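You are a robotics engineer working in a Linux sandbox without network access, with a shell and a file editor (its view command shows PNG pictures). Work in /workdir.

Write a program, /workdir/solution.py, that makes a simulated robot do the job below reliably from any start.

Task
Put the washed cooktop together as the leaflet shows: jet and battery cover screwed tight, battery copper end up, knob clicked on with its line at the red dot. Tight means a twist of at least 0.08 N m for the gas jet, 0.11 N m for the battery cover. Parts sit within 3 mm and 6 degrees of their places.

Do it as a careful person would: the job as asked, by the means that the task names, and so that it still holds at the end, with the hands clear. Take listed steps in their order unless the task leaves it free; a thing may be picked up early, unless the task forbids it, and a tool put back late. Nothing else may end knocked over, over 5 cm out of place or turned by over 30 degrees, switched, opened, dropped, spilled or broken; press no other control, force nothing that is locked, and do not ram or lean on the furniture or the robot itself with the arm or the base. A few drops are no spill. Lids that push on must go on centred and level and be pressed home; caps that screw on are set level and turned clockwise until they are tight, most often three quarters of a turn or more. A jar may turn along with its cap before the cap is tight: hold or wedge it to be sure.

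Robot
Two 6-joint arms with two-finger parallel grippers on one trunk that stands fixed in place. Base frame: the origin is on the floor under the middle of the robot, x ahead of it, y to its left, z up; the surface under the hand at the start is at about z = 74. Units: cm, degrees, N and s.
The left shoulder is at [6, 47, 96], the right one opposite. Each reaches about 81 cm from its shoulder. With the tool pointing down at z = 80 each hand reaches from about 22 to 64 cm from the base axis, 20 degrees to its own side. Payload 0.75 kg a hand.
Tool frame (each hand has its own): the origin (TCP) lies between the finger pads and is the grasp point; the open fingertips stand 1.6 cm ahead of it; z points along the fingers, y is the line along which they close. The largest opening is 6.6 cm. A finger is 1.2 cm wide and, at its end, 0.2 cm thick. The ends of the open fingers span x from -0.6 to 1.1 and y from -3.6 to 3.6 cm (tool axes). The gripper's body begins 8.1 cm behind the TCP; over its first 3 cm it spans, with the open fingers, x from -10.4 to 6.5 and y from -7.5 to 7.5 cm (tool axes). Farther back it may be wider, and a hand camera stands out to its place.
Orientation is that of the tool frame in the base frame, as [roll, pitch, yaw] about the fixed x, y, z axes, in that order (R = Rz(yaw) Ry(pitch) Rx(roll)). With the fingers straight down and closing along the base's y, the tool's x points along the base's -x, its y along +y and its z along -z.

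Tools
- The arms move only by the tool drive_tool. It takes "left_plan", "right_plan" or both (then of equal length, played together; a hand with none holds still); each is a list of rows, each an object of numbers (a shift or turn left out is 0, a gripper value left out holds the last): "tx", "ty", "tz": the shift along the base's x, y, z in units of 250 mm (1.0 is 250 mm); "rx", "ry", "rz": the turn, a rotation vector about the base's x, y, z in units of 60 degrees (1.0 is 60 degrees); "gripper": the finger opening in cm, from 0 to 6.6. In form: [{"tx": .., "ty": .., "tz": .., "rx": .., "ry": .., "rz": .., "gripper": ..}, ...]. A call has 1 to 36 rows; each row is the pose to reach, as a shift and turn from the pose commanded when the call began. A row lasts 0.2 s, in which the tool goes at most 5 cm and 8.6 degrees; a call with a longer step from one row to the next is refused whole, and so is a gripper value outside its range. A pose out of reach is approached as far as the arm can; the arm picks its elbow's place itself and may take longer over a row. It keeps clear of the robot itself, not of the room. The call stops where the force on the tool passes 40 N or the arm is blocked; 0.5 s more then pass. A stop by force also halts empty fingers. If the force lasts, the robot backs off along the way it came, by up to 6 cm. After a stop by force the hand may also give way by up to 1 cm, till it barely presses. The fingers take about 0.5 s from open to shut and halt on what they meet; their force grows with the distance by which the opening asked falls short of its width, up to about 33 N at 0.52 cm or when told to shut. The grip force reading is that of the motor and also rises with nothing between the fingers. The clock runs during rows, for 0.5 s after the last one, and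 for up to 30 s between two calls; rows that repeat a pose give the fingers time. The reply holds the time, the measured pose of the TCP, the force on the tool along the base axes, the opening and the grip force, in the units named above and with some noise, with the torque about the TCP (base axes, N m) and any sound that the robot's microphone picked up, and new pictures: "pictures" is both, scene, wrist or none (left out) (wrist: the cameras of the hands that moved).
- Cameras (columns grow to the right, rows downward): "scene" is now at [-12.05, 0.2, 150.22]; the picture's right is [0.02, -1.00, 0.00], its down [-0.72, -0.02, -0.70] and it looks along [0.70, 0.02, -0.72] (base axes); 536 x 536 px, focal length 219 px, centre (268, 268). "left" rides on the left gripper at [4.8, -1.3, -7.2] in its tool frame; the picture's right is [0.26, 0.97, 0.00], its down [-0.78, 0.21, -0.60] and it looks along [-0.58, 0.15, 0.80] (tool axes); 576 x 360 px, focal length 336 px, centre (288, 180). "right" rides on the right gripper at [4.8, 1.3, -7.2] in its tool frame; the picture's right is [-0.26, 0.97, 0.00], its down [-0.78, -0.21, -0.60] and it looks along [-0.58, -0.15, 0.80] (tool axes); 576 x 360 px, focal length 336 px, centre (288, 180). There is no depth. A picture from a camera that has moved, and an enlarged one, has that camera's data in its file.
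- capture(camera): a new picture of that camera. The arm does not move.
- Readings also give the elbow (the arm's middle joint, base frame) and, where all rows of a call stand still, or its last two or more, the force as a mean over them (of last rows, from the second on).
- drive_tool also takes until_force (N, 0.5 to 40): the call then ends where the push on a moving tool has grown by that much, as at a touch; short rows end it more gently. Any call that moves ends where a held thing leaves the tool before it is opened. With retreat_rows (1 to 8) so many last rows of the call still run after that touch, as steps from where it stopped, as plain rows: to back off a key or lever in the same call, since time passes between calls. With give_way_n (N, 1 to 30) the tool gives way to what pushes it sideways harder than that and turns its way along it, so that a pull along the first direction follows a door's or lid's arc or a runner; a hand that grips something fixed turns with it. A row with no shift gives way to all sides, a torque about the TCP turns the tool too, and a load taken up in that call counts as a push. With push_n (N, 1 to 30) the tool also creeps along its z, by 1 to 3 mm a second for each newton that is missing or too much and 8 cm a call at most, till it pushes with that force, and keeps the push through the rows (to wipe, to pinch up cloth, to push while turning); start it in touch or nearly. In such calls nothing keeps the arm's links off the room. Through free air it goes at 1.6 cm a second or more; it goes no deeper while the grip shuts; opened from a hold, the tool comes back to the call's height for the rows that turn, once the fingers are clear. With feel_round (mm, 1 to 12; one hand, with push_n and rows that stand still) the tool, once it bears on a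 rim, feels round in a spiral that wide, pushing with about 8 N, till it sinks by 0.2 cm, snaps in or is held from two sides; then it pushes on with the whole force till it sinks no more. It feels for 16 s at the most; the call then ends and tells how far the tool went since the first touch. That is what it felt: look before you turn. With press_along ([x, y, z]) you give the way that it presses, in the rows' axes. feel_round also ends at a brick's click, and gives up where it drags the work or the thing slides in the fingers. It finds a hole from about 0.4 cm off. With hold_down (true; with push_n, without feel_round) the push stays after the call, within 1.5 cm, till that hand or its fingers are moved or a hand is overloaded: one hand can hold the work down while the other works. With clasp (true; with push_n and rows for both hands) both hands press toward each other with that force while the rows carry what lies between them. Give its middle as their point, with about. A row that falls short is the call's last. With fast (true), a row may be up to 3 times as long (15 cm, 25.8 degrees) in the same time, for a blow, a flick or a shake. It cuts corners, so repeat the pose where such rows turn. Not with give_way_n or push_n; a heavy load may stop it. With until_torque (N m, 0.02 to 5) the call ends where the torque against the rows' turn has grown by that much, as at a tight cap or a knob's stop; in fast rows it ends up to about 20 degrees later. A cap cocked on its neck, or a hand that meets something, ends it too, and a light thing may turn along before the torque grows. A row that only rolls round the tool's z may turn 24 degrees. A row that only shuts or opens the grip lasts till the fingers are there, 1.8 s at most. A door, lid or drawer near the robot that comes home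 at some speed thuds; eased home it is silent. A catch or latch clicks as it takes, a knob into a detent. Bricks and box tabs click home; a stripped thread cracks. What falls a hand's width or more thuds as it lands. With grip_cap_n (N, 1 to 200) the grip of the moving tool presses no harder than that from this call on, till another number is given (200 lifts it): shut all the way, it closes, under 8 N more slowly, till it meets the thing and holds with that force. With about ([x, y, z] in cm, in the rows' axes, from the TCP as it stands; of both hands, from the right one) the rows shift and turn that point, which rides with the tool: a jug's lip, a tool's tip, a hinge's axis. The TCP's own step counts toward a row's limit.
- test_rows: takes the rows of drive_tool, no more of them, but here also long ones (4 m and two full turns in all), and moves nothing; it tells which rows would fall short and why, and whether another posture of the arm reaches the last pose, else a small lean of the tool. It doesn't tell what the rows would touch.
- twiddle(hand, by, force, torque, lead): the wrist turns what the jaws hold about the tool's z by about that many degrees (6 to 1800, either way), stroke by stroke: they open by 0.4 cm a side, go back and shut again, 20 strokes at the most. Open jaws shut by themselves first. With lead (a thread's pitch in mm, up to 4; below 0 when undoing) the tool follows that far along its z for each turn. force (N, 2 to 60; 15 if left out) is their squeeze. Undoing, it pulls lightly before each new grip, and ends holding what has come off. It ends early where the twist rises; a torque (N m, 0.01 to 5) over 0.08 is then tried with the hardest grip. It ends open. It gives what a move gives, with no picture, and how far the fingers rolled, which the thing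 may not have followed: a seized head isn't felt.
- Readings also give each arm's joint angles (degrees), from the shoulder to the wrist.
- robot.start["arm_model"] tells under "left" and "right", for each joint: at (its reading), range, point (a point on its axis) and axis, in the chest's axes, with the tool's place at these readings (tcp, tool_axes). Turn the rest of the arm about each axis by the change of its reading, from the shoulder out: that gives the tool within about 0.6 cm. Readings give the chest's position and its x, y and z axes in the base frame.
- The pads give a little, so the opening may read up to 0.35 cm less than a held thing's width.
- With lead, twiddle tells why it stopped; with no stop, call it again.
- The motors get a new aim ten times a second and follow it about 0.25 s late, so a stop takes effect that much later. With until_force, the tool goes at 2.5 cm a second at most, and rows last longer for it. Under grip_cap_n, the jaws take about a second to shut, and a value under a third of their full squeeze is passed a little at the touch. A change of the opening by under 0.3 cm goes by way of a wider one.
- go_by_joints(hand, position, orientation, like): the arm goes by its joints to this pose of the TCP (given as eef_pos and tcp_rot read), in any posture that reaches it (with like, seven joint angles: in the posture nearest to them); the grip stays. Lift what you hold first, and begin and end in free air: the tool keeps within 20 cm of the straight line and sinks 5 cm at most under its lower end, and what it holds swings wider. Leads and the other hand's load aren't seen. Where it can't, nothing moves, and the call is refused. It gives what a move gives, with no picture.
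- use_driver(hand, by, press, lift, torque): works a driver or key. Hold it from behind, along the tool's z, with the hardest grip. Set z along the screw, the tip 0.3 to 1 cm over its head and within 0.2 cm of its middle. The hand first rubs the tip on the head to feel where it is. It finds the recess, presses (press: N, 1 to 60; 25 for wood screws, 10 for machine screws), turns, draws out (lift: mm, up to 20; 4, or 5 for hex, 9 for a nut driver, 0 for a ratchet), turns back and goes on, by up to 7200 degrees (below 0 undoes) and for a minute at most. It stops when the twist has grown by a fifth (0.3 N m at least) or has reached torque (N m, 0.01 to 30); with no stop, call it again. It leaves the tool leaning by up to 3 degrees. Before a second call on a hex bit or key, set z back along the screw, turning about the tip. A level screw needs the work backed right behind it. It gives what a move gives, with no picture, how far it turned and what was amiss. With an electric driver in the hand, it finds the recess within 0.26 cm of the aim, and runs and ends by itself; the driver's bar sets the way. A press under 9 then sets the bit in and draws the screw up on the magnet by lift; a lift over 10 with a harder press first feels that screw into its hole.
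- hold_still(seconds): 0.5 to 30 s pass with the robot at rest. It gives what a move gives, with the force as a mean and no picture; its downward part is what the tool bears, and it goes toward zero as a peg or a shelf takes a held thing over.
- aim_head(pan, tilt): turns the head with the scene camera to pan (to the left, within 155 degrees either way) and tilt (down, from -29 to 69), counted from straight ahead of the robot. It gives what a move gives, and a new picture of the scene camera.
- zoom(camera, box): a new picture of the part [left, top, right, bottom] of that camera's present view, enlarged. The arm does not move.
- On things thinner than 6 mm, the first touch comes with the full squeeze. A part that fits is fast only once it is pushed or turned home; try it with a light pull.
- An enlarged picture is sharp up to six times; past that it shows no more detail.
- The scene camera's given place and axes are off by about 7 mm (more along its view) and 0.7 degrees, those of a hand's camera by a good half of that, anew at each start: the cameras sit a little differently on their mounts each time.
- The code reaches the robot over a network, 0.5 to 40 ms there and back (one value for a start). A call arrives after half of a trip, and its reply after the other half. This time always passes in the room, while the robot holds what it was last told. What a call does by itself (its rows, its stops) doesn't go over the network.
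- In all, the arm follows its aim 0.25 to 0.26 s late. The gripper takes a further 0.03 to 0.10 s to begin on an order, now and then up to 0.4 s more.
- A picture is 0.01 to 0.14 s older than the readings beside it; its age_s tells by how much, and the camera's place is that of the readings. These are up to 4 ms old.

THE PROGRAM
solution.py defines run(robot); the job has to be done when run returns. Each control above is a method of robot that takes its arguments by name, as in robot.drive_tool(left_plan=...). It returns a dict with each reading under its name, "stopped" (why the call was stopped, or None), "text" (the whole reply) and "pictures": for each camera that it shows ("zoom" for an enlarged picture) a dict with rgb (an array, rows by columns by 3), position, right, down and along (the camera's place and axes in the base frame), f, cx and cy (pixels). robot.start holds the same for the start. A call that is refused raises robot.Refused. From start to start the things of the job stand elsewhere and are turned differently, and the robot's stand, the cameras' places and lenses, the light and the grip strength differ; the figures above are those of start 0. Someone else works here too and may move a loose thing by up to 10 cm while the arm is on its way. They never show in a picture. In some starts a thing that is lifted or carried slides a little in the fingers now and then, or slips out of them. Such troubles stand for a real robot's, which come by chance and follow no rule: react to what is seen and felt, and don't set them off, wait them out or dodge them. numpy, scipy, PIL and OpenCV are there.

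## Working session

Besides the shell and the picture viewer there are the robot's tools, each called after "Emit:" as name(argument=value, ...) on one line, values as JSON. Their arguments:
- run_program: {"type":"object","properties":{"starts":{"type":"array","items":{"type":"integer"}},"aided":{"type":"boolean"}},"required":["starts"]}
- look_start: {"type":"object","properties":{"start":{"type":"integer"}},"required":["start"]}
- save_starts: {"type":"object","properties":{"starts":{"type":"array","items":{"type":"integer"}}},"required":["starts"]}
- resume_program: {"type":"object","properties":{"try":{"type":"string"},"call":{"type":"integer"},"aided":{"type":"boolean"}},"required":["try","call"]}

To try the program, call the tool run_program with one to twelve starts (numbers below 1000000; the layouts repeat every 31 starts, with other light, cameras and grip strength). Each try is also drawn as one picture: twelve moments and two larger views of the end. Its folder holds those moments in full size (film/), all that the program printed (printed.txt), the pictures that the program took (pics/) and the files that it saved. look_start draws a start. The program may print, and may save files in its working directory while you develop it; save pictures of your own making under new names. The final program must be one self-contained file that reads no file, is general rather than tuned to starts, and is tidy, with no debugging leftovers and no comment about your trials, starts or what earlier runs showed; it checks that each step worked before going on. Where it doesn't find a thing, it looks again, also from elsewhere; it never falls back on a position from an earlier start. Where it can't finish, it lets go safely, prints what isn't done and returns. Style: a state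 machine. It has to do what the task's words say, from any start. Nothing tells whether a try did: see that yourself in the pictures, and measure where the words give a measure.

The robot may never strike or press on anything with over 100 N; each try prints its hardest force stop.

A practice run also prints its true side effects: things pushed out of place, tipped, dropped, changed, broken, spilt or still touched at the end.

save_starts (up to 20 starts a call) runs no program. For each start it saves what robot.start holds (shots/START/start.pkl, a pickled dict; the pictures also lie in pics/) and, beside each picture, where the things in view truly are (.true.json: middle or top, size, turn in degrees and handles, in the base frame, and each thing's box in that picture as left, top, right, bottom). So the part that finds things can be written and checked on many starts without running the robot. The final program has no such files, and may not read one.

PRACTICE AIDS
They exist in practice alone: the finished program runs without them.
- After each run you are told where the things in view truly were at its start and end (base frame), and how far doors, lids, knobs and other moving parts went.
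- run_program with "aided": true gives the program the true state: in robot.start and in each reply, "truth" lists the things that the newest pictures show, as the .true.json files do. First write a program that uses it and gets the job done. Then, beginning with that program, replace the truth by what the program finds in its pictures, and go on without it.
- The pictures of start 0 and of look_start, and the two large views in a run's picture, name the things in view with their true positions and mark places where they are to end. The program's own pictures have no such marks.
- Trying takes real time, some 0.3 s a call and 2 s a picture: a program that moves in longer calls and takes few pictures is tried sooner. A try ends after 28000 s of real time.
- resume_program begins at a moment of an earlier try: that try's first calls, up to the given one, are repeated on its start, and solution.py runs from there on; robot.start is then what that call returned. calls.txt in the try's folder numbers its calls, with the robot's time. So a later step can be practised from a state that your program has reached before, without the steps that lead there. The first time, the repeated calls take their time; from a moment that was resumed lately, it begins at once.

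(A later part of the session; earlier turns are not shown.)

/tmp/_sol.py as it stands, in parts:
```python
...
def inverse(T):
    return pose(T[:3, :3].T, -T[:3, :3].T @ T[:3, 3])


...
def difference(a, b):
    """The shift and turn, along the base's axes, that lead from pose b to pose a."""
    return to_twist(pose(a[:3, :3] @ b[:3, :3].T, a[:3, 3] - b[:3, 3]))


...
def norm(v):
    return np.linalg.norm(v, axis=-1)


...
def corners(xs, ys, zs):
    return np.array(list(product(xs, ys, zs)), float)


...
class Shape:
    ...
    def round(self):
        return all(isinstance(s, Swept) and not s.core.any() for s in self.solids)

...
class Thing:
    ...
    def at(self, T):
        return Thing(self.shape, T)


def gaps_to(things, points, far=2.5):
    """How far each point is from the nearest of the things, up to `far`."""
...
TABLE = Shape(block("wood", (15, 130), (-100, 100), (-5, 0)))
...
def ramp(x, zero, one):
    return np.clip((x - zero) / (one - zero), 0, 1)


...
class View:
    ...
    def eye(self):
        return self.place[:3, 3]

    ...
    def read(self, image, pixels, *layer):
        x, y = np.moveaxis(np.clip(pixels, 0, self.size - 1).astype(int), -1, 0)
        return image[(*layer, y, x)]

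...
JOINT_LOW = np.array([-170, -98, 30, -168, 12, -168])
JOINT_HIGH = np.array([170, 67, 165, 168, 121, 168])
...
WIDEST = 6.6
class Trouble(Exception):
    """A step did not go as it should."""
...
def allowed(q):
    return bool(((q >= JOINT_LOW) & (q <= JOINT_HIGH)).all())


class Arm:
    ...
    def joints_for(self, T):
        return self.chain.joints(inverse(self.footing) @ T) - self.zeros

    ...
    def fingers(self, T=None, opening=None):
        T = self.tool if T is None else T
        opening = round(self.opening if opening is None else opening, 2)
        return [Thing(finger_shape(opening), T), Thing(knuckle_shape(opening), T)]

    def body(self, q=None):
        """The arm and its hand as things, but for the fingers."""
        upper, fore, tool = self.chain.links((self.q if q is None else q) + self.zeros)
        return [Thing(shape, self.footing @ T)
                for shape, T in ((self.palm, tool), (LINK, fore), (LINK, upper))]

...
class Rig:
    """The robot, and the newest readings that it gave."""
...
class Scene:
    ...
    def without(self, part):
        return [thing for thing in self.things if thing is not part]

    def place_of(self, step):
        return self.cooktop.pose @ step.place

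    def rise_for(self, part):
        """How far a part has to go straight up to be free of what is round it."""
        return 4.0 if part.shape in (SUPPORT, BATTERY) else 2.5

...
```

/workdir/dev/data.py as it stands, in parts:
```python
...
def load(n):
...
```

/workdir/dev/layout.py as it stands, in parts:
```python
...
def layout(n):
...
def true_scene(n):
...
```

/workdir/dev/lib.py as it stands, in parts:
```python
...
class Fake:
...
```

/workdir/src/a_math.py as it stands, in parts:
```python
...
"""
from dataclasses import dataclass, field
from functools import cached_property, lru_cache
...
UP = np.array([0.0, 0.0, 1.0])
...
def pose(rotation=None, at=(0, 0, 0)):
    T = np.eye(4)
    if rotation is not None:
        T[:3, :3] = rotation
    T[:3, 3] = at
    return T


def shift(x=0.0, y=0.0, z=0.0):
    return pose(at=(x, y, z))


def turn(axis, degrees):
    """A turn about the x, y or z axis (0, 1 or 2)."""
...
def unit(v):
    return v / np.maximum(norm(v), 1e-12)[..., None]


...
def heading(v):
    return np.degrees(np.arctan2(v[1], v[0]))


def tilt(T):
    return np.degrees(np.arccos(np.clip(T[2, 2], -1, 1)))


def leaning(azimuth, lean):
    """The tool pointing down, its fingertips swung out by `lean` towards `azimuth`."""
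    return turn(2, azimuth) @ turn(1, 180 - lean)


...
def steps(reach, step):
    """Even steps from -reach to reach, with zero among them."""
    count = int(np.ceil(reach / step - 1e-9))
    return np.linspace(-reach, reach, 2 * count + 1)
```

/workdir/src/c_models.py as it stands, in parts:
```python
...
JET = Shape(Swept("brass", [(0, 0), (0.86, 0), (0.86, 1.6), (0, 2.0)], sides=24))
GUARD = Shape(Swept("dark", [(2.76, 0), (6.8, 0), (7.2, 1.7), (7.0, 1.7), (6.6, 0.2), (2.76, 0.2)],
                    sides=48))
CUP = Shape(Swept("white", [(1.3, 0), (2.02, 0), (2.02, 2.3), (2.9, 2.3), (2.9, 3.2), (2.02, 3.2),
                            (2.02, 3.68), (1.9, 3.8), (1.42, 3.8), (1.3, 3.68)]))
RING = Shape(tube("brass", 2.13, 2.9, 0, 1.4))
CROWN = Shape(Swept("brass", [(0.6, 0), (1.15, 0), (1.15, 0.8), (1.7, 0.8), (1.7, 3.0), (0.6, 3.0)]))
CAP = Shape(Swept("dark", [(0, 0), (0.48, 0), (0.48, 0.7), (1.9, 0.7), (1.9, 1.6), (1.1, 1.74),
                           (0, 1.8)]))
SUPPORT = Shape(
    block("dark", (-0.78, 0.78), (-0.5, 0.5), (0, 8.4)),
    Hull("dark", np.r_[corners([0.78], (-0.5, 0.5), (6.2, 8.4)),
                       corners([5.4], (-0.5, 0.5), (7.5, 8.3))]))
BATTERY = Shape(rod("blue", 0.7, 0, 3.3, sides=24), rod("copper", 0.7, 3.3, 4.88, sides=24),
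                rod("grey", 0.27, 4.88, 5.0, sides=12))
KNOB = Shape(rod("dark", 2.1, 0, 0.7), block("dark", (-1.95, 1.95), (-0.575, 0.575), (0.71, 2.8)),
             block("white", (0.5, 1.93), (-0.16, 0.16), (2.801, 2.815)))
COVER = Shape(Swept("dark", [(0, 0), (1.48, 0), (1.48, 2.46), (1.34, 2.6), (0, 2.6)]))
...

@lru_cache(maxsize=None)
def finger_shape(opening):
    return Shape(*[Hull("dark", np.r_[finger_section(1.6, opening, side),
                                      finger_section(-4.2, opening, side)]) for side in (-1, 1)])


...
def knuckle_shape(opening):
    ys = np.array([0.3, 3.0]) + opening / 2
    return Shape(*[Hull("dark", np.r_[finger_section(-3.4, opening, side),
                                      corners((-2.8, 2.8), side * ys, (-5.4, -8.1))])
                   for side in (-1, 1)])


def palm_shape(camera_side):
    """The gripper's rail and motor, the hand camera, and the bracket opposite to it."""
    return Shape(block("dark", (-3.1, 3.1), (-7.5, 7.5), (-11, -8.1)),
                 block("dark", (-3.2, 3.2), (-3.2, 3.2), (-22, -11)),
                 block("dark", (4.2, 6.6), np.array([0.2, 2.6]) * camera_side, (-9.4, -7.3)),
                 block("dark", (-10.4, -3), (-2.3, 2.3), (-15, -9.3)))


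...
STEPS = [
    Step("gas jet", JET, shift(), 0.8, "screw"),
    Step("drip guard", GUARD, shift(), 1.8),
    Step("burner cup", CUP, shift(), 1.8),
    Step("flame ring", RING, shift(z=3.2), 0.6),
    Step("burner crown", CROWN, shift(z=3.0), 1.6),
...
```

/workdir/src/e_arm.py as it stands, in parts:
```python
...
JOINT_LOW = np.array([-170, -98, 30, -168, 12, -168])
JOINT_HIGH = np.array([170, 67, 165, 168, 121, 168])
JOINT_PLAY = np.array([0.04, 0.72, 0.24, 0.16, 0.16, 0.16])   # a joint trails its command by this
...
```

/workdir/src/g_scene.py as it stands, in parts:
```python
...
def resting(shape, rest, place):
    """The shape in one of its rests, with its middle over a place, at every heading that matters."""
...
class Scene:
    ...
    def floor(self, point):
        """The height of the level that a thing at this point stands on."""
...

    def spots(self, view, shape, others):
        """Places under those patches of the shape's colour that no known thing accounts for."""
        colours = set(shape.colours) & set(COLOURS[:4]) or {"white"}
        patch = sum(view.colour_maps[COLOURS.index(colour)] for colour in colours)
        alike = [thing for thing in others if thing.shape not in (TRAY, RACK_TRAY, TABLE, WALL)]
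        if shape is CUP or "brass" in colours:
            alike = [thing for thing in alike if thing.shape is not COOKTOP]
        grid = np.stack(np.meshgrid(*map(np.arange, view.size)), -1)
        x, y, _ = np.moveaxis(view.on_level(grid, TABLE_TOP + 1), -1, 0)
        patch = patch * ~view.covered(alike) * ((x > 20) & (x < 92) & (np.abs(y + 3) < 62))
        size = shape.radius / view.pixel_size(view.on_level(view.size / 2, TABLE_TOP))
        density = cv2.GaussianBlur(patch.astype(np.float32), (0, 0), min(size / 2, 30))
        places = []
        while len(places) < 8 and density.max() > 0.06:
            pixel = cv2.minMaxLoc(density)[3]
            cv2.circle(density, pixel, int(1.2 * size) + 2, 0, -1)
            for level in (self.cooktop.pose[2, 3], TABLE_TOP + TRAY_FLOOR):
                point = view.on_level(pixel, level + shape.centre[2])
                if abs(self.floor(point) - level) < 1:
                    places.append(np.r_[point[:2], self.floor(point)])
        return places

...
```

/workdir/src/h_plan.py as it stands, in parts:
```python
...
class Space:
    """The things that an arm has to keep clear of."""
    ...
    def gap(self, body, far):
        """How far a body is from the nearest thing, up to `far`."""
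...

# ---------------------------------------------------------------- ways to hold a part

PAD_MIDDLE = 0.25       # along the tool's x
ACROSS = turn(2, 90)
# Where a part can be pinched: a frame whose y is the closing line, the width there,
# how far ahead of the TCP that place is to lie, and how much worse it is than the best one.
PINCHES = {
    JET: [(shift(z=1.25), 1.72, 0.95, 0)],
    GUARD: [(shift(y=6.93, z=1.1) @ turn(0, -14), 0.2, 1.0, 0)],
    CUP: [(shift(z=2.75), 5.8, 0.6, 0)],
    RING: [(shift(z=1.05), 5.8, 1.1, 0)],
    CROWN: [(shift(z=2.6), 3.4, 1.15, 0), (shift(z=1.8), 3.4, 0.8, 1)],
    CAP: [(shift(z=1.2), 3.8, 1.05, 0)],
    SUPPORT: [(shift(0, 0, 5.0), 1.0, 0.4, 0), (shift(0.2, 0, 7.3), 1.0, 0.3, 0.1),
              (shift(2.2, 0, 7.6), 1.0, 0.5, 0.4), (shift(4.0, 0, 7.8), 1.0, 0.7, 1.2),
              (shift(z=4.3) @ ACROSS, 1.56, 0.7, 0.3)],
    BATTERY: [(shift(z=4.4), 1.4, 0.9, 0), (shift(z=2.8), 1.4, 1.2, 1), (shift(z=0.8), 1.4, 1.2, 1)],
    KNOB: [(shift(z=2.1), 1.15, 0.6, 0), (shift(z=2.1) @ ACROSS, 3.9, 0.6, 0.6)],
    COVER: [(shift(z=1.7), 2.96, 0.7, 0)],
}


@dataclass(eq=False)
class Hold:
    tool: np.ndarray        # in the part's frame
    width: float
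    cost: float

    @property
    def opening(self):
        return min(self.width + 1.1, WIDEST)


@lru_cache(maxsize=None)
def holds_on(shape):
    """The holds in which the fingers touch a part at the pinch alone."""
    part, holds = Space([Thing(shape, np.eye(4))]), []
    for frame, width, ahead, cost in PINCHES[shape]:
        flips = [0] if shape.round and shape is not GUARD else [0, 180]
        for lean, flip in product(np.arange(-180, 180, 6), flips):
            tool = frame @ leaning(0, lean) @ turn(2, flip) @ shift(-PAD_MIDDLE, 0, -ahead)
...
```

```bash
cd /workdir && python3 - <<'E'
p='src/h_plan.py'; s=open(p).read()
s=s[:s.index('# ---------------------------------------------------------------- ways to hold a part')]
s+='''# ---------------------------------------------------------------- ways to hold a part

PAD_MIDDLE = 0.25       # along the tool's x
BACK_OFF = 3.5          # how far from a part the open hand starts to close in
ACROSS = turn(2, 90)


@dataclass
class Pinch:
    """A place where a part can be gripped."""
    frame: np.ndarray       # on the part; the fingers close along its y
    width: float
    ahead: float            # how far ahead of the TCP that place is to lie
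    cost: float = 0.0
    skew: int = 0           # how far askew the part may stand; the closing fingers turn it straight


PINCHES = {
    JET: [Pinch(shift(z=1.25), 1.72, 0.95)],
    GUARD: [Pinch(shift(y=6.93, z=1.1) @ turn(0, -14), 0.2, 1.0)],
    CUP: [Pinch(shift(z=2.75), 5.8, 0.6)],
    RING: [Pinch(shift(z=1.05), 5.8, 1.1)],
    CROWN: [Pinch(shift(z=2.6), 3.4, 1.15), Pinch(shift(z=1.8), 3.4, 0.8, 1)],
    CAP: [Pinch(shift(z=1.2), 3.8, 1.05)],
    SUPPORT: [Pinch(shift(0, 0, 5.0), 1.0, 0.4), Pinch(shift(0.2, 0, 7.3), 1.0, 0.3, 0.1),
              Pinch(shift(2.2, 0, 7.6), 1.0, 0.5, 0.5), Pinch(shift(4.2, 0, 7.9), 1.0, 0.8, 1.5),
              Pinch(shift(z=4.3) @ ACROSS, 1.56, 0.7, 0.3), Pinch(shift(z=1.5), 1.0, 0.6, 0.5)],
    BATTERY: [Pinch(shift(z=4.4), 1.4, 0.9), Pinch(shift(z=2.8), 1.4, 1.2, 1),
              Pinch(shift(z=0.8), 1.4, 1.2, 1)],
    KNOB: [Pinch(shift(z=2.1), 1.15, 0.6, skew=30), Pinch(shift(z=2.1) @ ACROSS, 3.9, 0.6, 0.8),
           Pinch(shift(z=0.3), 4.2, 1.1, 1), Pinch(shift(z=0.3) @ ACROSS, 4.2, 1.1, 1)],
    COVER: [Pinch(shift(z=1.7), 2.96, 0.7)],
}


@dataclass(eq=False)
class Hold:
    shape: Shape
    pinch: Pinch
    tool: np.ndarray        # in the part's frame

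    @property
    def opening(self):
        return min(self.pinch.width + 1.1 + self.pinch.skew / 30, WIDEST)

    def spins(self, picking=False):
        """The turns about the part's own axis that leave this the same hold."""
        if self.shape.round:
            return range(0, 360, 10)
        return steps(self.pinch.skew * picking, 15)


@lru_cache(maxsize=None)
def holds_on(shape):
    """The holds in which the hand touches a part at the pinch alone."""
    part, holds = Space([Thing(shape, np.eye(4))]), []
    flips = [0] if shape.round and shape is not GUARD else [0, 180]
    for pinch, lean, flip in product(PINCHES[shape], range(-180, 180, 6), flips):
        tool = pinch.frame @ leaning(0, lean) @ turn(2, flip) @ shift(-PAD_MIDDLE, 0, -pinch.ahead)
        bodies = finger_shape(pinch.width + 0.5), knuckle_shape(pinch.width), palm_shape(0)
        if all(part.gap(Thing(body, tool), 1) > need for body, need in zip(bodies, (0.1, 0.3, 0.5))):
            holds.append(Hold(shape, pinch, tool))
    return holds


@dataclass
class Berth:
    """How an arm meets a part that stands somewhere."""
    arm: Arm
    hold: Hold
    spin: float
    tool: np.ndarray
    cost: float
    away: np.ndarray = None     # the way by which the open hand comes and goes
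    stroke: float = 0.0         # how far the arm can turn the part clockwise from here


def strain(arm, T):
    """How awkward a tool pose is for an arm; infinite where it is out of reach."""
    if T[2, 2] > 0.3:
        return np.inf
    q = arm.joints_for(T)
    spare = np.minimum(q - JOINT_LOW, JOINT_HIGH - q)
    if spare.min() < 1:
        return np.inf
    twisted = (q[3] / 150) ** 2 + (q[5] / 250) ** 2
    return (ramp(spare, 22, 0) ** 2).sum() + 0.6 * (1 + T[2, 2]) + twisted


def berths(arm, hold, place, rise, picking=False):
    """The berths in reach for a hold on a part that also rises from its place, the easiest first."""
    found = []
    for spin in hold.spins(picking):
        T = place @ turn(2, spin) @ hold.tool
        cost = strain(arm, T)
        if cost < np.inf:
            cost = max(cost, strain(arm, shift(z=rise) @ T)) + abs(spin) / 30 * (not hold.shape.round)
            found.append(Berth(arm, hold, spin, T, cost))
    return sorted([berth for berth in found if berth.cost < np.inf], key=lambda berth: berth.cost)


def cleared(berth, space, rise):
    """The berth with its way out and the cost of its tightness, or None if it lacks room."""
    arm, opening, T = berth.arm, berth.hold.opening, berth.tool
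    there = space.room(arm, arm.joints_for(T), opening)
    if there < 1:
        return None
    there = min(there, space.room(arm, arm.joints_for(shift(z=rise) @ T), opening))
    room, best = 0.7, None
    for away in (-T[:3, 2], unit(UP - T[:3, 2]), UP):
        way = [arm.joints_for(pose(at=away * out) @ T) for out in (1.0, 2.2, BACK_OFF)]
        if allowed(way[-1]) and there > room + 0.3:
            along = min(there, *[space.room(arm, q, opening) for q in way])
            if along > room + 0.3:
                room, best = along, away
    return None if best is None else replace(berth, cost=berth.cost + 0.5 * (3 - room), away=best)


def best_berth(candidates, space, rise):
    best = None
    for berth in candidates:
        if best and berth.cost >= best.cost:
            break
        berth = cleared(berth, space, rise)
        if berth and (not best or berth.cost < best.cost):
            best = berth
    return best


def screwing_berth(candidates, space, rise):
    """The berth from which a part is best turned clockwise, in long strokes."""
    free, strokes = {}, []
    for berth in candidates:
        q = berth.arm.joints_for(berth.tool)
        if berth.cost < 2.2 and space.room(berth.arm, q, berth.hold.opening, 1.5) >= 1.5:
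            free[berth.spin] = (berth, q)
    for spin, (berth, last) in free.items():
        cost = berth.cost
        for stroke in range(10, 130, 10):
            further, q = free.get((spin - stroke) % 360, (None, last))
            if further is None or np.abs(q - last).max() > 40:
                break
            cost, last = max(cost, further.cost), q
            strokes.append(replace(berth, cost=cost + 80 / stroke, stroke=stroke))
    strokes = sorted([berth for berth in strokes if berth.stroke >= 30], key=lambda berth: berth.cost)
    return best_berth(strokes[:12], space, rise)


# ---------------------------------------------------------------- plans

MEETING_POINT = np.array([40.0, 0.0, 101.0])
HAND_OVER = 1.5         # what a change of hands costs


@dataclass
class Meeting:
    """Two hands on one part in the air."""
    giving: np.ndarray      # the giver's tool pose
    taking: Berth
    cost: float


def hand_bodies(arm, hold, T, outs):
    shapes = finger_shape(hold.opening), knuckle_shape(hold.opening), arm.palm
    return [Thing(shape, T @ shift(z=-out)) for out in outs for shape in shapes]


def meeting(giver, hold, taker, next_hold, spin, space):
    """Where two arms can have these two holds on one part, or None."""
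    a, b = hold.tool, turn(2, spin) @ next_hold.tool
    giving = Space(hand_bodies(giver, hold, a, [0]))
    taking = hand_bodies(taker, next_hold, b, (0, 1.5))
    if any(giving.gap(body, 1) < need for body, need in zip(taking, (0.35, 0.8, 0.9) * 2)):
        return None
    facing = Rotation.align_vectors([[0, taker.outward, 0]], [a[:3, 2] - b[:3, 2]])[0].as_matrix()
    middle = (a[:3, 3] + b[:3, 3]) / 2
    places = [pose(at=MEETING_POINT) @ turn(1, angle) @ pose(facing) @ pose(at=-middle)
              for angle in range(0, 360, 15)]
    costs = [strain(giver, place @ a) + strain(taker, place @ b) for place in places]
    place, cost = places[np.argmin(costs)], min(costs)
    if cost == np.inf or space.room(giver, giver.joints_for(place @ a), hold.opening) < 3:
        return None
    berth = Berth(taker, next_hold, spin, place @ b, cost, -(place @ b)[:3, 2])
    if space.room(taker, taker.joints_for(berth.tool), next_hold.opening) == 3:
        return Meeting(place @ a, berth, cost)


class Planner:
    """Finds the holds that take a part from where it is to its place, if need be from hand to hand."""

    def __init__(self, rig, scene, step, part):
        self.rig, self.scene, self.step = rig, scene, step
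        self.space = Space(scene.without(part))

    def placing(self, arm, hold):
        step = self.step
        rise = step.hover - step.let_go
        candidates = berths(arm, hold, self.scene.place_of(step) @ shift(z=step.let_go), rise)
        choose = screwing_berth if step.fastening == "screw" else best_berth
        return choose(candidates, self.space, rise)

    def picking(self, arm, hold, part):
        rise = self.scene.rise_for(part)
        return best_berth(berths(arm, hold, part.pose, rise, True), Space(self.scene.things), rise)

    @cached_property
    def endings(self):
        """The cost, the arm and the hold of each way to set the part in its place, cheapest first."""
        found = [self.placing(arm, hold) for arm in self.rig.arms for hold in holds_on(self.step.shape)]
        return sorted([(berth.cost + berth.hold.pinch.cost, berth.arm, berth.hold)
                       for berth in found if berth], key=lambda ending: ending[0])

    @cached_property
    def detours(self):
        """The like for holds from which one change of hands leads to an ending."""
        found = []
        for arm, hold in product(self.rig.arms, holds_on(self.step.shape)[::5]):
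            met = self.passing([(hold.pinch.cost, arm, hold)], self.endings[:12], 12)
            found += [(met[0].cost, arm, hold)] if met else []
        return found

    def passing(self, givers, takers, tries=400):
        """The best meeting of one of the givers with one of the takers, and that giver."""
        pairs = []
        for giver, taker in product(givers, takers):
            for spin in taker[2].spins()[::3] if giver[1] is not taker[1] else []:
                facing = -giver[2].tool[:3, 2] @ (turn(2, spin) @ taker[2].tool)[:3, 2]
                if facing > 0:
                    pairs.append((giver[0] + taker[0] + 1 - facing, giver, taker, spin))
        best = None
        for cost, giver, taker, spin in sorted(pairs, key=lambda pair: pair[0])[:tries]:
            if best and cost + HAND_OVER > best[0].cost - 0.5:
                break
            met = meeting(*giver[1:], *taker[1:], spin, self.space)
            if met and (not best or cost + HAND_OVER + met.cost / 2 < best[0].cost):
                best = (replace(met, cost=cost + HAND_OVER + met.cost / 2), giver)
        return best

    def handing(self, arm, hold):
        """The meeting that brings a part in this hold nearer to its place."""
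        giver = [(0, arm, hold)]
        met = self.passing(giver, self.endings) or self.passing(giver, self.detours)
        if not met:
            raise Trouble(f"no hold leads on to the place of the {self.step.name}")
        return met[0]

    def fetching(self, part, changes):
        """The cheapest pick from which at most so many changes of hands lead to an ending."""
        picks = lru_cache(maxsize=None)(lambda arm, hold: self.picking(arm, hold, part))
        best = (np.inf, None)
        for cost, arm, hold in self.endings:
            if cost < best[0] and picks(arm, hold) and cost + picks(arm, hold).cost < best[0]:
                best = (cost + picks(arm, hold).cost, picks(arm, hold))
        if changes and self.endings and best[0] > self.endings[0][0] + HAND_OVER + 1.5:
            found = [picks(arm, hold) for arm in self.rig.arms for hold in holds_on(part.shape)]
            givers = sorted([(pick.cost + pick.hold.pinch.cost, pick.arm, pick.hold)
                             for pick in found if pick], key=lambda giver: giver[0])[:60]
            met = self.passing(givers, self.endings[:60])
            if not met and not best[1] and changes > 1 and givers:
                met = self.passing(givers, self.detours)
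            if met and met[0].cost < best[0]:
                best = (met[0].cost, picks(*met[1][1:]))
        return best
'''
open(p,'w').write(s)
p='src/a_math.py'; s=open(p).read()
s=s.replace("from dataclasses import dataclass, field","from dataclasses import dataclass, replace")
open(p,'w').write(s)
p='src/c_models.py'; s=open(p).read()
s=s.replace('''def palm_shape(camera_side):
    """The gripper's rail and motor, the hand camera, and the bracket opposite to it."""
''','''@lru_cache(maxsize=None)
def palm_shape(camera_side):
    """The gripper's rail and motor, the hand camera, and the bracket opposite to it."""
''').replace("np.array([0.2, 2.6]) * camera_side","np.array([-1.2, 1.2]) + 1.4 * camera_side")
open(p,'w').write(s)
E
cat > /tmp/p1.py <<'E'
exec(open('/workdir/dev/layout.py').read())
rig=Rig(Fake(0))
def desc(b): 
    return '%s l%d az%d'%(b.arm.side[0],180-tilt(b.tool),heading(b.tool[:,2]))
V=len(sys.argv)<4
for n in map(int,sys.argv[1:]):
    sc=true_scene(n); out=[]; t0=time.time()
    for st in STEPS:
        parts=[p for p in sc.loose if p.shape is st.shape]
        if not parts: continue
        t=time.time(); pl=Planner(rig,sc,st,parts[0])
        R=[(pl.fetching(p,2),p) for p in parts]; (c,pick),p=min(R,key=lambda r:r[0][0]); o='%s %.1f'%(st.name.split()[-1],c)
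        if pick:
            o+=' %s h%.1f'%(desc(pick),pick.hold.pinch.cost); b=pick; pl=Planner(rig,sc,st,p) if 0 else pl
            for k in range(3):
                pp=pl.placing(b.arm,b.hold)
                if pp and (k or pp.cost+pick.cost+b.hold.pinch.cost<c+.01): o+='>%s s%d'%(desc(pp),pp.stroke); break
                m=pl.handing(b.arm,b.hold); b=m.taking; o+=' HO(%s h%.1f)'%(desc(b),b.hold.pinch.cost)
        if V or c>4.5 or 'HO' in o: out.append(o+' (%d %.0fs)'%(len(pl.endings),time.time()-t))
        sc.loose.remove(p); sc.fitted.append(p.at(sc.place_of(st)))
    print(n,sc.cooktop.pose[:2,3],round(time.time()-t0),' | '.join(out),flush=True)
E
python3 /tmp/p1.py 1 & python3 /tmp/p1.py 4; wait
```

```text
4 [45.55 -1.46] 36 jet 1.5 r l30 az6 h0.0>r l30 az111 s120 (29 2s) | guard 0.3 l l14 az-89 h0.0>l l14 az-88 s0 (70 4s) | cup 0.3 l l18 az-102 h0.0>l l18 az-49 s0 (36 1s) | ring 0.4 l l18 az65 h0.0>l l18 az-49 s0 (44 2s) | crown 0.2 l l18 az3 h0.0>l l18 az-49 s0 (44 2s) | cap 0.2 r l9 az-31 h0.0>r l18 az50 s0 (48 1s) | 1 1.3 r l35 az-88 h0.5>r l35 az0 s0 (65 1s) | 2 1.1 r l35 az-88 h0.5>r l35 az72 s0 (178 2s) | 3 inf (122 7s) | 5 0.4 r l6 az92 h0.1>r l6 az108 s0 (175 2s) | 4 0.2 r l6 az-88 h0.1>r l6 az-143 s0 (119 1s) | battery 0.1 r l11 az28 h0.0>r l11 az61 s0 (79 7s) | knob 0.1 r l0 az8 h0.0>r l0 az0 s0 (55 1s) | cover 1.1 l l6 az56 h0.0>l l6 az30 s100 (39 3s)
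1 [54.85 -0.96] 40 jet 3.2 r l36 az-149 h0.0>r l36 az71 s60 (12 1s) | guard 0.5 l l14 az-63 h0.0>l l14 az-58 s0 (68 3s) | cup 0.8 l l36 az-131 h0.0>l l36 az-49 s0 (24 1s) | ring 0.9 l l36 az-103 h0.0>l l36 az-49 s0 (32 1s) | crown 0.7 l l41 az167 h0.0>l l41 az-69 s0 (32 2s) | cap 1.2 r l3 az104 h0.0>r l30 az41 s0 (36 1s) | 1 4.7 r l54 az-90 h1.5>r l54 az0 s0 (7 7s) | 2 3.4 r l54 az-90 h1.5>r l54 az72 s0 (14 5s) | 3 5.4 r l35 az-90 h0.5 HO(l l49 az-79 h0.0)>l l60 az-35 s0 (77 6s) | 5 6.4 r l48 az90 h0.1 HO(l l54 az-83 h1.5)>l l59 az-71 s0 (8 3s) | 4 0.2 r l11 az90 h0.1>r l11 az36 s0 (53 1s) | battery 0.3 r l24 az-39 h0.0>r l24 az61 s0 (82 6s) | knob inf (59 1s) | cover 1.0 l l6 az-17 h0.0>l l6 az30 s100 (43 2s)
```

```bash
cd /workdir && cat > /tmp/p2.py <<'E'
exec(open('/workdir/dev/layout.py').read())
rig=Rig(Fake(0))
P=PINCHES[SUPPORT]
def hd(h):
    M=inverse(h.pinch.frame)@h.tool; return (P.index(h.pinch),int(round(np.degrees(np.arctan2(M[0,2],-M[2,2])))),int(M[1,1]<0))
Pinch.__eq__=lambda a,b:a is b
for i in range(len(P)): print(i,[hd(h)[1] for h in holds_on(SUPPORT) if hd(h)[0]==i and hd(h)[2]==0 and abs(hd(h)[1])<100])
sc=true_scene(1)
for st in STEPS[:6]: sc.fitted.append(Thing(st.shape,sc.place_of(st)))
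for st in STEPS[6:11]:
    pl=Planner(rig,sc,st,None); print(st.name,[(round(c,1),a.side[0],hd(h)) for c,a,h in pl.endings[:14]])
    sc.fitted.append(Thing(st.shape,sc.place_of(st)))
E
python3 /tmp/p2.py | sed 's/np.float64//g'
```

```text
0 [-96, -90, -84, -78, -72, -66, -60, -54, -48, -42, -36, -30, -24, -18, -12, -6, 0, 6, 12, 18, 24, 30, 36, 42, 48, 54, 60, 66, 72, 78, 84, 90, 96]
1 [-96, -90, -84, -78, -72, -66, -60, -54, -48, -42, -36, -30, -24, -18, -12, -6, 0, 6, 12, 18, 24, 30, 36, 42, 48, 54, 60, 66, 72, 78, 84, 90, 96]
2 [-96, -90, -84, -78, -72, -66, -60, -54, -48, -42, -36, -30, -24, -18, -12, -6, 0, 6, 12, 18, 24, 30, 36, 42, 48, 54, 60, 66, 72, 78, 84, 90, 96]
3 [-96, -90, -84, -78, -72, -66, -60, -54, -48, -42, -36, -30, -24, -18, -12, -6, 0, 6, 12, 18, 24, 30, 36, 42, 48, 54, 60, 66, 72, 78, 84, 90, 96]
4 [-96, -90, -84, -78, -72, -66, -60, -54, -48, 54, 60, 66, 72, 78, 84, 90, 96]
5 [-96, -90, -84, -78, -72, -60, 24, 30, 36, 42, 48, 54, 60, 66, 72, 78, 84, 90, 96]
pan support 1 [((2.8), 'r', (3, -60, 1)), ((2.8), 'r', (3, -66, 1)), ((2.9), 'r', (3, -60, 0)), ((3.2), 'r', (3, -54, 0)), ((3.4), 'r', (3, -54, 1)), ((3.4), 'r', (3, -66, 0)), ((3.7), 'r', (3, -72, 1))]
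pan support 2 [((1.3), 'l', (4, 54, 0)), ((1.4), 'l', (4, 54, 1)), ((1.5), 'l', (4, 60, 0)), ((1.6), 'l', (4, 66, 0)), ((2.6), 'l', (4, 72, 0)), ((2.6), 'r', (3, -54, 1)), ((2.8), 'r', (3, -48, 1)), ((3.1), 'r', (3, -54, 0)), ((3.1), 'r', (3, -60, 1)), ((3.1), 'r', (3, -60, 0)), ((3.2), 'r', (3, -48, 0)), ((3.3), 'r', (3, -66, 0)), ((3.3), 'r', (3, -66, 1)), ((3.6), 'r', (3, -72, 1))]
pan support 3 [((0.0), 'l', (0, 12, 0)), ((0.0), 'l', (0, 18, 0)), ((0.1), 'l', (0, 24, 0)), ((0.1), 'l', (0, 30, 0)), ((0.1), 'l', (1, 18, 0)), ((0.1), 'l', (1, 12, 0)), ((0.2), 'l', (1, 24, 0)), ((0.2), 'l', (1, 30, 0)), ((0.3), 'l', (0, 36, 0)), ((0.3), 'l', (1, 36, 0)), ((0.4), 'l', (0, 6, 0)), ((0.5), 'l', (2, 18, 0)), ((0.6), 'l', (2, 24, 0)), ((0.6), 'l', (2, 30, 0))]
pan support 5 [((1.3), 'r', (4, -48, 0)), ((1.5), 'r', (4, -54, 1)), ((1.6), 'r', (4, -54, 0)), ((1.7), 'r', (4, -60, 1)), ((1.8), 'r', (4, -66, 1)), ((2.8), 'r', (4, -72, 1)), ((3.2), 'l', (3, -60, 0)), ((3.4), 'l', (3, -54, 0))]
pan support 4 [((0.0), 'r', (0, 12, 0)), ((0.0), 'r', (0, 18, 0)), ((0.0), 'r', (0, 6, 0)), ((0.1), 'r', (0, 24, 0)), ((0.1), 'r', (0, 30, 0)), ((0.1), 'r', (1, 12, 0)), ((0.1), 'r', (1, 18, 0)), ((0.2), 'r', (1, 24, 0)), ((0.2), 'r', (1, 30, 0)), ((0.2), 'r', (1, 6, 0)), ((0.3), 'r', (1, 36, 0)), ((0.4), 'r', (0, 36, 0)), ((0.5), 'r', (2, 18, 0)), ((0.6), 'r', (2, 24, 0))]
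```

```bash
cd /workdir && python3 - <<'E'
p='src/h_plan.py'; s=open(p).read()
s=s.replace('''              Pinch(shift(z=4.3) @ ACROSS, 1.56, 0.7, 0.3), Pinch(shift(z=1.5), 1.0, 0.6, 0.5)],''','''              Pinch(shift(z=4.2) @ ACROSS, 1.56, 0.9, 0.3), Pinch(shift(z=3.1) @ ACROSS, 1.56, 0.8, 0.2),
              Pinch(shift(z=1.5), 1.0, 0.6, 0.5)],''')
s=s.replace('''@dataclass
class Pinch:''','''@dataclass(eq=False)
class Pinch:''')
s=s.replace('''    KNOB: [Pinch(shift(z=2.1), 1.15, 0.6, skew=30), Pinch(shift(z=2.1) @ ACROSS, 3.9, 0.6, 0.8),
           Pinch(shift(z=0.3), 4.2, 1.1, 1), Pinch(shift(z=0.3) @ ACROSS, 4.2, 1.1, 1)],''','''    KNOB: [Pinch(shift(z=2.1), 1.15, 0.6, skew=30), Pinch(shift(z=2.1) @ ACROSS, 3.9, 0.6, 0.8),
           Pinch(shift(z=0.3), 4.2, 1.1, 1.5)],''')
s=s[:s.index('# ---------------------------------------------------------------- plans')]
s+='''# ---------------------------------------------------------------- plans

MEETING_POINT = np.array([40.0, 0.0, 100.0])
HAND_OVER, PUT_DOWN = 1.5, 3.0      # what a change of hold costs


@dataclass
class Meeting:
    """Two hands on one part in the air."""
    giving: Berth
    taking: Berth
    cost: float


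def hand_bodies(berth, T, outs):
    opening = berth.hold.opening
    shapes = finger_shape(opening), knuckle_shape(opening), berth.arm.palm
    return [Thing(shape, T @ shift(z=-out)) for out in outs for shape in shapes]


def meeting(giver, taker, spin, space):
    """Where the arms of two berths can have their holds on one part, or None."""
    a, b = giver.hold.tool, turn(2, spin) @ taker.hold.tool
    giving = Space(hand_bodies(giver, a, [0]))
    needs = (0.35, 1.0, 1.5) * 2
    if any(giving.gap(body, 1.5) < need for body, need in zip(hand_bodies(taker, b, (0, 1.5)), needs)):
        return None
    facing = Rotation.align_vectors([[0, taker.arm.outward, 0]], [a[:3, 2] - b[:3, 2]])[0].as_matrix()
    middle = pose(at=-(a[:3, 3] + b[:3, 3]) / 2)
    places = [pose(at=MEETING_POINT) @ turn(1, angle) @ pose(facing) @ middle for angle in range(0, 360, 15)]
    costs = [strain(giver.arm, place @ a) + strain(taker.arm, place @ b) for place in places]
    if min(costs) == np.inf:
        return None
    place = places[np.argmin(costs)]
    pair = [replace(berth, tool=place @ T, away=-(place @ T)[:3, 2]) for berth, T in ((giver, a), (taker, b))]
    postures = [berth.arm.joints_for(berth.tool) for berth in pair]
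    for berth, q, other in zip(pair, postures, (1, 0)):
        around = Space(space.things + pair[other].arm.body(postures[other])[1:])
        if around.room(berth.arm, q, berth.hold.opening) < 2.9:
            return None
    return Meeting(*pair, min(costs) / 2)


def varied(found):
    """The cheapest berths, thinned so that no two have nearly the same hold."""
    kept = []
    for berth in sorted(filter(None, found), key=lambda berth: berth.cost):
        if not any(other.arm is berth.arm and other.hold.pinch is berth.hold.pinch
                   and norm(difference(other.hold.tool, berth.hold.tool)[3:]) < 15 for other in kept):
            kept.append(berth)
    return kept[:40]


class Planner:
    """Finds the holds that take a part from where it is to the place of a step."""

    def __init__(self, rig, scene, step):
        self.rig, self.scene, self.step = rig, scene, step
        self.space = Space([thing for thing in scene.things
                            if thing not in scene.loose or thing.shape is not step.shape])
        self.picking = lru_cache(maxsize=None)(self.picking)

    def placing(self, arm, hold):
        step = self.step
        rise = step.hover - step.let_go
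        candidates = berths(arm, hold, self.scene.place_of(step) @ shift(z=step.let_go), rise)
        return (screwing_berth if step.fastening == "screw" else best_berth)(candidates, self.space, rise)

    def picking(self, arm, hold, part):
        rise, space = self.scene.rise_for(part), Space([part, *self.scene.without(part)])
        return best_berth(berths(arm, hold, part.pose, rise, picking=True), space, rise)

    @cached_property
    def endings(self):
        """All the ways to set the part in its place, the cheapest first."""
        found = [self.placing(arm, hold) for arm in self.rig.arms for hold in holds_on(self.step.shape)]
        return sorted(filter(None, found), key=lambda berth: berth.cost)

    def direct(self, part):
        """The cost and the berth of the best pick whose hold serves at the part's place too."""
        best = (np.inf, None)
        for ending in self.endings:
            pick = ending.cost < best[0] and self.picking(ending.arm, ending.hold, part)
            if pick and ending.cost + pick.cost < best[0]:
                best = (ending.cost + pick.cost, pick)
        return best

    def passing(self, givers):
        """The best meeting in which the other arm takes the part in a hold that has an ending."""
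        pairs, best = [], None
        for giver, taker in product(givers, varied(self.endings)):
            for spin in taker.hold.spins()[::3] if giver.arm is not taker.arm else []:
                a, b = giver.hold.tool, turn(2, spin) @ taker.hold.tool
                alike, close = a[:3, 2] @ b[:3, 2], ramp(norm(a[:3, 3] - b[:3, 3]), 4, 0)
                if alike < 0.6 - 0.6 * close:
                    pairs.append((giver.cost + taker.cost + alike / 2 + close, giver, taker, spin))
        for cost, giver, taker, spin in sorted(pairs, key=lambda pair: pair[0])[:600]:
            if best and cost + HAND_OVER > best.cost - 0.4:
                break
            met = meeting(giver, taker, spin, self.space)
            if met and (not best or cost + HAND_OVER + met.cost < best.cost):
                best = replace(met, cost=cost + HAND_OVER + met.cost)
        return best

    def putting_down(self, arm, hold, useful=True):
        """A free place for a held part, and the berth there; if `useful`, one with a direct pick."""
        shape, best = hold.shape, (np.inf, None, None)
        for spot, rest in product(self.scene.free_spots(shape, arm.outward), shape.rests):
            for part in resting(shape, rest, spot)[::2]:
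                berth = best_berth(berths(arm, hold, part.pose, 2.5), self.space, 2.5)
                if berth and berth.cost < best[0]:
                    cost = berth.cost + (self.direct(part)[0] if useful else 0)
                    best = (cost, part, berth) if cost < best[0] else best
            if best[1]:
                break
        return best

    def fetching(self, part):
        """The cost and the berth of the best pick, with a change of hold on the way if need be."""
        best = self.direct(part)
        if self.endings and best[0] > self.endings[0].cost + HAND_OVER + 1.5:
            picks = varied(self.picking(arm, hold, part)
                           for arm in self.rig.arms for hold in holds_on(part.shape))
            met = self.passing(picks)
            if met and met.cost < best[0]:
                best = (met.cost, self.picking(met.giving.arm, met.giving.hold, part))
            for pick in picks[:6]:
                if best[0] > pick.cost + PUT_DOWN + 2:
                    cost = pick.cost + PUT_DOWN + self.putting_down(pick.arm, pick.hold)[0]
                    best = (cost, pick) if cost < best[0] else best
        return best
'''
s=s.replace('''            cost = max(cost, strain(arm, shift(z=rise) @ T)) + abs(spin) / 30 * (not hold.shape.round)
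''','''            cost = max(cost, strain(arm, shift(z=rise) @ T))
            cost += abs(spin) / 30 * (not hold.shape.round) + hold.pinch.cost / 2
''')
open(p,'w').write(s)
p='src/g_scene.py'; s=open(p).read()
s=s.replace('''    def spots(self, view''','''    def free_spots(self, shape, side):
        """Level places on one side of the cooktop with room for a part, the roomiest first."""
        grid = corners(np.arange(32, 58, 2.0), side * np.arange(20, 54, 2.0), [0])
        grid[:, 2] = [self.floor(point) for point in grid]
        ring = np.c_[np.cos(np.arange(12) * np.pi / 6), np.sin(np.arange(12) * np.pi / 6), np.zeros(12)]
        things = [thing for thing in self.things if thing.shape is not TABLE]
        for margin in (5, 3, 1):
            around = np.concatenate([ring * radius for radius in np.arange(0.5, shape.radius + margin)])
            free = [spot for spot in grid if gaps_to(things, spot + around + 0.8 * UP, 1).min() > 0.6]
            yield from sorted(free, key=lambda spot: norm(spot[:2] - (42, 30 * side)))[:1]

    def spots(self, view''')
open(p,'w').write(s)
E
cat > /tmp/p1.py <<'E'
exec(open('/workdir/dev/layout.py').read())
rig=Rig(Fake(0))
def desc(b): 
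    return '%s l%d az%d'%(b.arm.side[0],180-tilt(b.tool),heading(b.tool[:,2]))
V=len(sys.argv)<5
order=sys.argv[1]; S=[s for s in STEPS if s.shape is SUPPORT]; S=[[s for s in S if s.name[-1]==str(int(k)+1)][0] for k in order[:5]]
ST=STEPS[:6]+S+STEPS[11:]
for n in map(int,sys.argv[2:]):
    sc=true_scene(n); out=[]; t0=time.time()
    for st in ST:
        parts=[p for p in sc.loose if p.shape is st.shape]
        if not parts: continue
        p=parts[0]
        if len(order)==5 or st.shape is SUPPORT:
          t=time.time(); pl=Planner(rig,sc,st)
          R=[(pl.fetching(p),p) for p in parts]; (c,pick),p=min(R,key=lambda r:r[0][0]); o='%s %.1f'%(st.name.split()[-1],c)
          if pick:
            o+=' %s h%d'%(desc(pick),PINCHES[st.shape].index(pick.hold.pinch)); b=pick
            pp=pl.placing(b.arm,b.hold)
            if pp and pp.cost+pick.cost<c+.01: o+='>%s s%d'%(desc(pp),pp.stroke)
            else:
                m=pl.passing([pick])
                if m and m.cost<c+.01: b=m.taking; o+=' HO h%d>%s'%(PINCHES[st.shape].index(b.hold.pinch),desc(pl.placing(b.arm,b.hold)))
                else: o+=' PUT'
          if V or c>4.5 or 'HO' in o: out.append(o+' (%d %.0fs)'%(len(pl.endings),time.time()-t))
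        sc.loose.remove(p); sc.fitted.append(p.at(sc.place_of(st)))
    print(order,n,sc.cooktop.pose[:2,3],round(time.time()-t0),' | '.join(out),flush=True)
E
(python3 /tmp/p1.py 01423 1;python3 /tmp/p1.py 10423s 1; python3 /tmp/p1.py 41023s 1) & (python3 /tmp/p1.py 01423s 4 30; python3 /tmp/p1.py 10423s 4 30); wait
```

```text
01423s 4 [45.55 -1.46] 14 1 1.3 r l35 az-88 h2>r l35 az0 s0 (82 2s) | 2 1.1 r l35 az-88 h2>r l35 az72 s0 (187 2s) | 5 0.3 r l6 az92 h1>r l6 az108 s0 (189 3s) | 3 3.0 r l41 az-88 h2 HO h0>l l30 az-35 (123 5s) | 4 0.2 r l6 az-88 h1>r l6 az-143 s0 (119 1s)
01423s 30 [54.25 -2.06] 28 1 3.6 r l48 az-88 h3>r l48 az0 s0 (11 16s) | 2 2.7 r l48 az-88 h3>r l48 az72 s0 (26 3s) | 5 4.6 r l30 az92 h1 HO h3>l l54 az-71 (19 4s) | 3 3.3 r l41 az-88 h2 HO h0>l l36 az-35 (90 4s) | 4 0.2 r l6 az92 h1>r l6 az36 s0 (53 1s)
01423 1 [54.85 -0.96] 55 jet 3.2 r l36 az-149 h0>r l36 az71 s60 (12 1s) | guard 0.5 l l14 az-63 h0>l l14 az-58 s0 (68 4s) | cup 0.8 l l36 az-131 h0>l l36 az-49 s0 (24 1s) | ring 0.9 l l36 az-103 h0>l l36 az-49 s0 (32 1s) | crown 0.7 l l41 az167 h0>l l41 az-69 s0 (32 2s) | cap 1.2 r l3 az104 h0>r l30 az41 s0 (36 1s) | 1 4.7 r l54 az-90 h3>r l54 az0 s0 (7 19s) | 2 3.4 r l54 az-90 h3>r l54 az72 s0 (23 5s) | 5 4.4 r l30 az90 h1 HO h3>l l54 az-71 (19 5s) | 3 3.4 r l41 az-90 h2 HO h0>l l36 az-35 (78 5s) | 4 0.2 r l11 az90 h1>r l11 az36 s0 (53 1s) | battery 0.3 r l24 az-39 h0>r l24 az61 s0 (82 7s) | knob inf (59 1s) | cover 1.0 l l6 az-17 h0>l l6 az30 s100 (43 3s)
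10423s 4 [45.55 -1.46] 15 2 1.1 r l35 az-88 h2>r l35 az72 s0 (189 3s) | 1 1.3 r l35 az-88 h2>r l35 az0 s0 (63 2s) | 5 0.3 r l6 az92 h1>r l6 az108 s0 (189 3s) | 3 3.0 r l41 az-88 h2 HO h0>l l30 az-35 (123 6s) | 4 0.2 r l6 az-88 h1>r l6 az-143 s0 (119 1s)
10423s 30 [54.25 -2.06] 28 2 2.7 r l48 az-88 h3>r l48 az72 s0 (28 5s) | 1 3.5 r l54 az-88 h3>r l54 az0 s0 (9 12s) | 5 4.6 r l30 az92 h1 HO h3>l l54 az-71 (19 5s) | 3 3.3 r l41 az-88 h2 HO h0>l l36 az-35 (90 5s) | 4 0.2 r l6 az92 h1>r l6 az36 s0 (53 1s)
10423s 1 [54.85 -0.96] 33 2 3.4 r l48 az-90 h3>r l48 az72 s0 (25 8s) | 1 4.5 r l54 az-90 h3>r l54 az0 s0 (7 13s) | 5 4.4 r l30 az90 h1 HO h3>l l54 az-71 (19 6s) | 3 3.4 r l41 az-90 h2 HO h0>l l36 az-35 (78 5s) | 4 0.2 r l11 az90 h1>r l11 az36 s0 (53 1s)
41023s 1 [54.85 -0.96] 34 5 3.8 r l30 az90 h1 HO h3>l l59 az-71 (22 10s) | 2 3.4 r l48 az-90 h3>r l48 az72 s0 (21 6s) | 1 5.6 r l54 az-90 h3>r l54 az0 s0 (7 13s) | 3 3.2 r l41 az-90 h2 HO h0>l l36 az-35 (78 5s) | 4 0.2 r l11 az90 h1>r l11 az36 s0 (53 1s)
```

```bash
cd /workdir && cat > /tmp/p2.py <<'E'
exec(open('/workdir/dev/layout.py').read())
rig=Rig(Fake(0)); a=rig.right
def hd(h):
    M=inverse(h.pinch.frame)@h.tool; return (PINCHES[h.shape].index(h.pinch),int(round(np.degrees(np.arctan2(M[0,2],-M[2,2])))),int(M[1,1]<0))
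sc=true_scene(1); N={id(v):k for k,v in globals().items() if isinstance(v,Shape)}
def why(b):
    q=a.joints_for(b.tool); o=[]
    for body,need in zip(a.fingers(b.tool,b.hold.opening)+a.body(q),(0.12, 0.4, 0.6, 0.8)):
        g,t=min(((Space([t]).gap(body,2),t) for t in sc.things),key=lambda r:r[0]); o.append('%.1f %s'%(g/need,N[id(t.shape)]))
    return q.round(),o
for part in [p for p in sc.loose if p.shape is KNOB]+[p for p in sc.loose if p.shape is SUPPORT][::3]:
    print(part.centre)
    for h in holds_on(part.shape):
        if part.shape is SUPPORT and (hd(h)[0]!=4 or not -67<hd(h)[1]<0): continue
        for b in berths(a,h,part.pose,2.5,True)[:1]: print(hd(h),round(b.cost,1),b.spin,*why(b))
E
python3 /tmp/p2.py | sed 's/np.float64//g'
```

```text
[ 78.  -34.4  75.4]
[ 39.1 -25.1  78.6]
(4, -66, 0) 1.2 0.0 [  55.   36.  141. -124.   64.   -3.] ['4.6 SUPPORT', '5.0 COOKTOP', '-1.6 TABLE', '1.4 TRUNK']
(4, -60, 0) 1.1 0.0 [  53.   31.  141. -123.   56.   -7.] ['4.3 RACK_TRAY', '5.0 COOKTOP', '0.8 TABLE', '2.5 COOKTOP']
(4, -54, 0) 1.1 0.0 [  51.   27.  141. -121.   47.  -13.] ['3.4 SUPPORT', '4.3 SUPPORT', '1.6 TRUNK', '2.5 COOKTOP']
(4, -54, 1) 2.3 0.0 [  50.   26.  140. -121.   46.  166.] ['2.1 SUPPORT', '3.6 SUPPORT', '3.3 COOKTOP', '2.5 COOKTOP']
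(4, -48, 0) 1.0 0.0 [  48.   24.  139. -117.   38.  -20.] ['1.7 SUPPORT', '3.5 SUPPORT', '1.9 TRUNK', '2.5 COOKTOP']
[ 39.1 -38.1  78.6]
(4, -66, 0) 2.3 0.0 [  25.   38.  157. -157.   80.    7.] ['4.6 SUPPORT', '5.0 COOKTOP', '-1.6 TABLE', '1.2 TRUNK']
(4, -60, 0) 2.3 0.0 [  24.   31.  157. -158.   68.    4.] ['4.3 RACK_TRAY', '5.0 COOKTOP', '0.8 TABLE', '2.5 COOKTOP']
(4, -54, 0) 2.2 0.0 [  22.   25.  156. -158.   55.    1.] ['3.4 SUPPORT', '4.3 SUPPORT', '1.6 TRUNK', '2.5 COOKTOP']
(4, -48, 0) 2.0 0.0 [  21.   20.  155. -157.   43.   -3.] ['1.7 SUPPORT', '3.5 SUPPORT', '1.9 TRUNK', '2.5 COOKTOP']
```

```bash
cd /workdir && python3 - <<'E'
import pickle
s=pickle.load(open('shots/0/start.pkl','rb')); print(s['arm_model']['right']['range'])
E
sed -i 's/JOINT_HIGH = np.array(\[170, 67,/JOINT_HIGH = np.array([170, 71,/' src/e_arm.py
(python3 /tmp/p1.py 01423 1 25 26 29 27 0 15 8 12 24 & python3 /tmp/p1.py 01423 30 2 3 5 6 7 9 10 11 23; wait) | sed 's/ 3 [23].[0-9] r l[0-9]* az-*[0-9]* h[0-9] HO h0>l l[0-9]* az-3[0-9] ([0-9]* [0-9]*s)/ 3ho/'
```

```text
[[-175.0, 175.0], [-104.0, 70.0], [0.0, 0.0], [2.0, 178.0], [-175.0, 175.0], [-105.0, 126.0], [-175.0, 175.0]]
01423 30 [54.25 -2.06] 51 5 4.4 r l30 az92 h1 HO h3>l l54 az-71 (19 4s) | 3ho
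01423 1 [54.85 -0.96] 51 5 4.2 r l30 az90 h1 HO h3>l l54 az-71 (19 5s) | 3ho
01423 2 [48.85 -1.11] 29 3ho
01423 25 [48.05 -0.96] 31 3ho
01423 3 [55.25 -1.11] 43 1 4.6 r l54 az-90 h3>r l54 az1 s0 (7 13s) | 5 4.4 r l30 az90 h1 HO h3>l l54 az-70 (19 5s) | 3ho
01423 26 [54.25 -1.91] 48 5 4.3 r l30 az90 h1 HO h3>l l54 az-70 (19 5s) | 3ho
01423 29 [50.65 -1.5 ] 31 3ho
01423 5 [55.35 -2.  ] 45 5 4.9 r l30 az90 h1 HO h3>l l59 az-72 (17 5s) | 3ho
01423 27 [53.05 -1.39] 36 cap inf (38 2s) | 3ho
01423 6 [53.05 -1.79] 36 3ho
01423 0 [45.65 -1.64] 38 3ho
01423 7 [52.65 -1.2 ] 35 3ho
01423 15 [52.95 -1.99] 32 3ho
01423 9 [50.05 -1.56] 30 3ho
01423 8 [44.65 -1.5 ] 37 3 3.3 r l41 az-90 h3 HO h1>l l36 az-36 (131 5s)
01423 10 [55.15 -0.91] 48 1 6.0 r l11 az90 h1 HO h3>l l71 az1 (7 17s) | 5 4.3 r l30 az90 h1 HO h3>l l54 az-70 (19 4s) | 3ho
01423 12 [44.25 -2.04] 40 3ho
01423 11 [48.05 -6.14] 33 
01423 24 [44.65 -1.5 ] 37 3 3.3 r l41 az-90 h3 HO h1>l l36 az-36 (131 5s)
01423 23 [49.65 -1.5 ] 36 3ho
```

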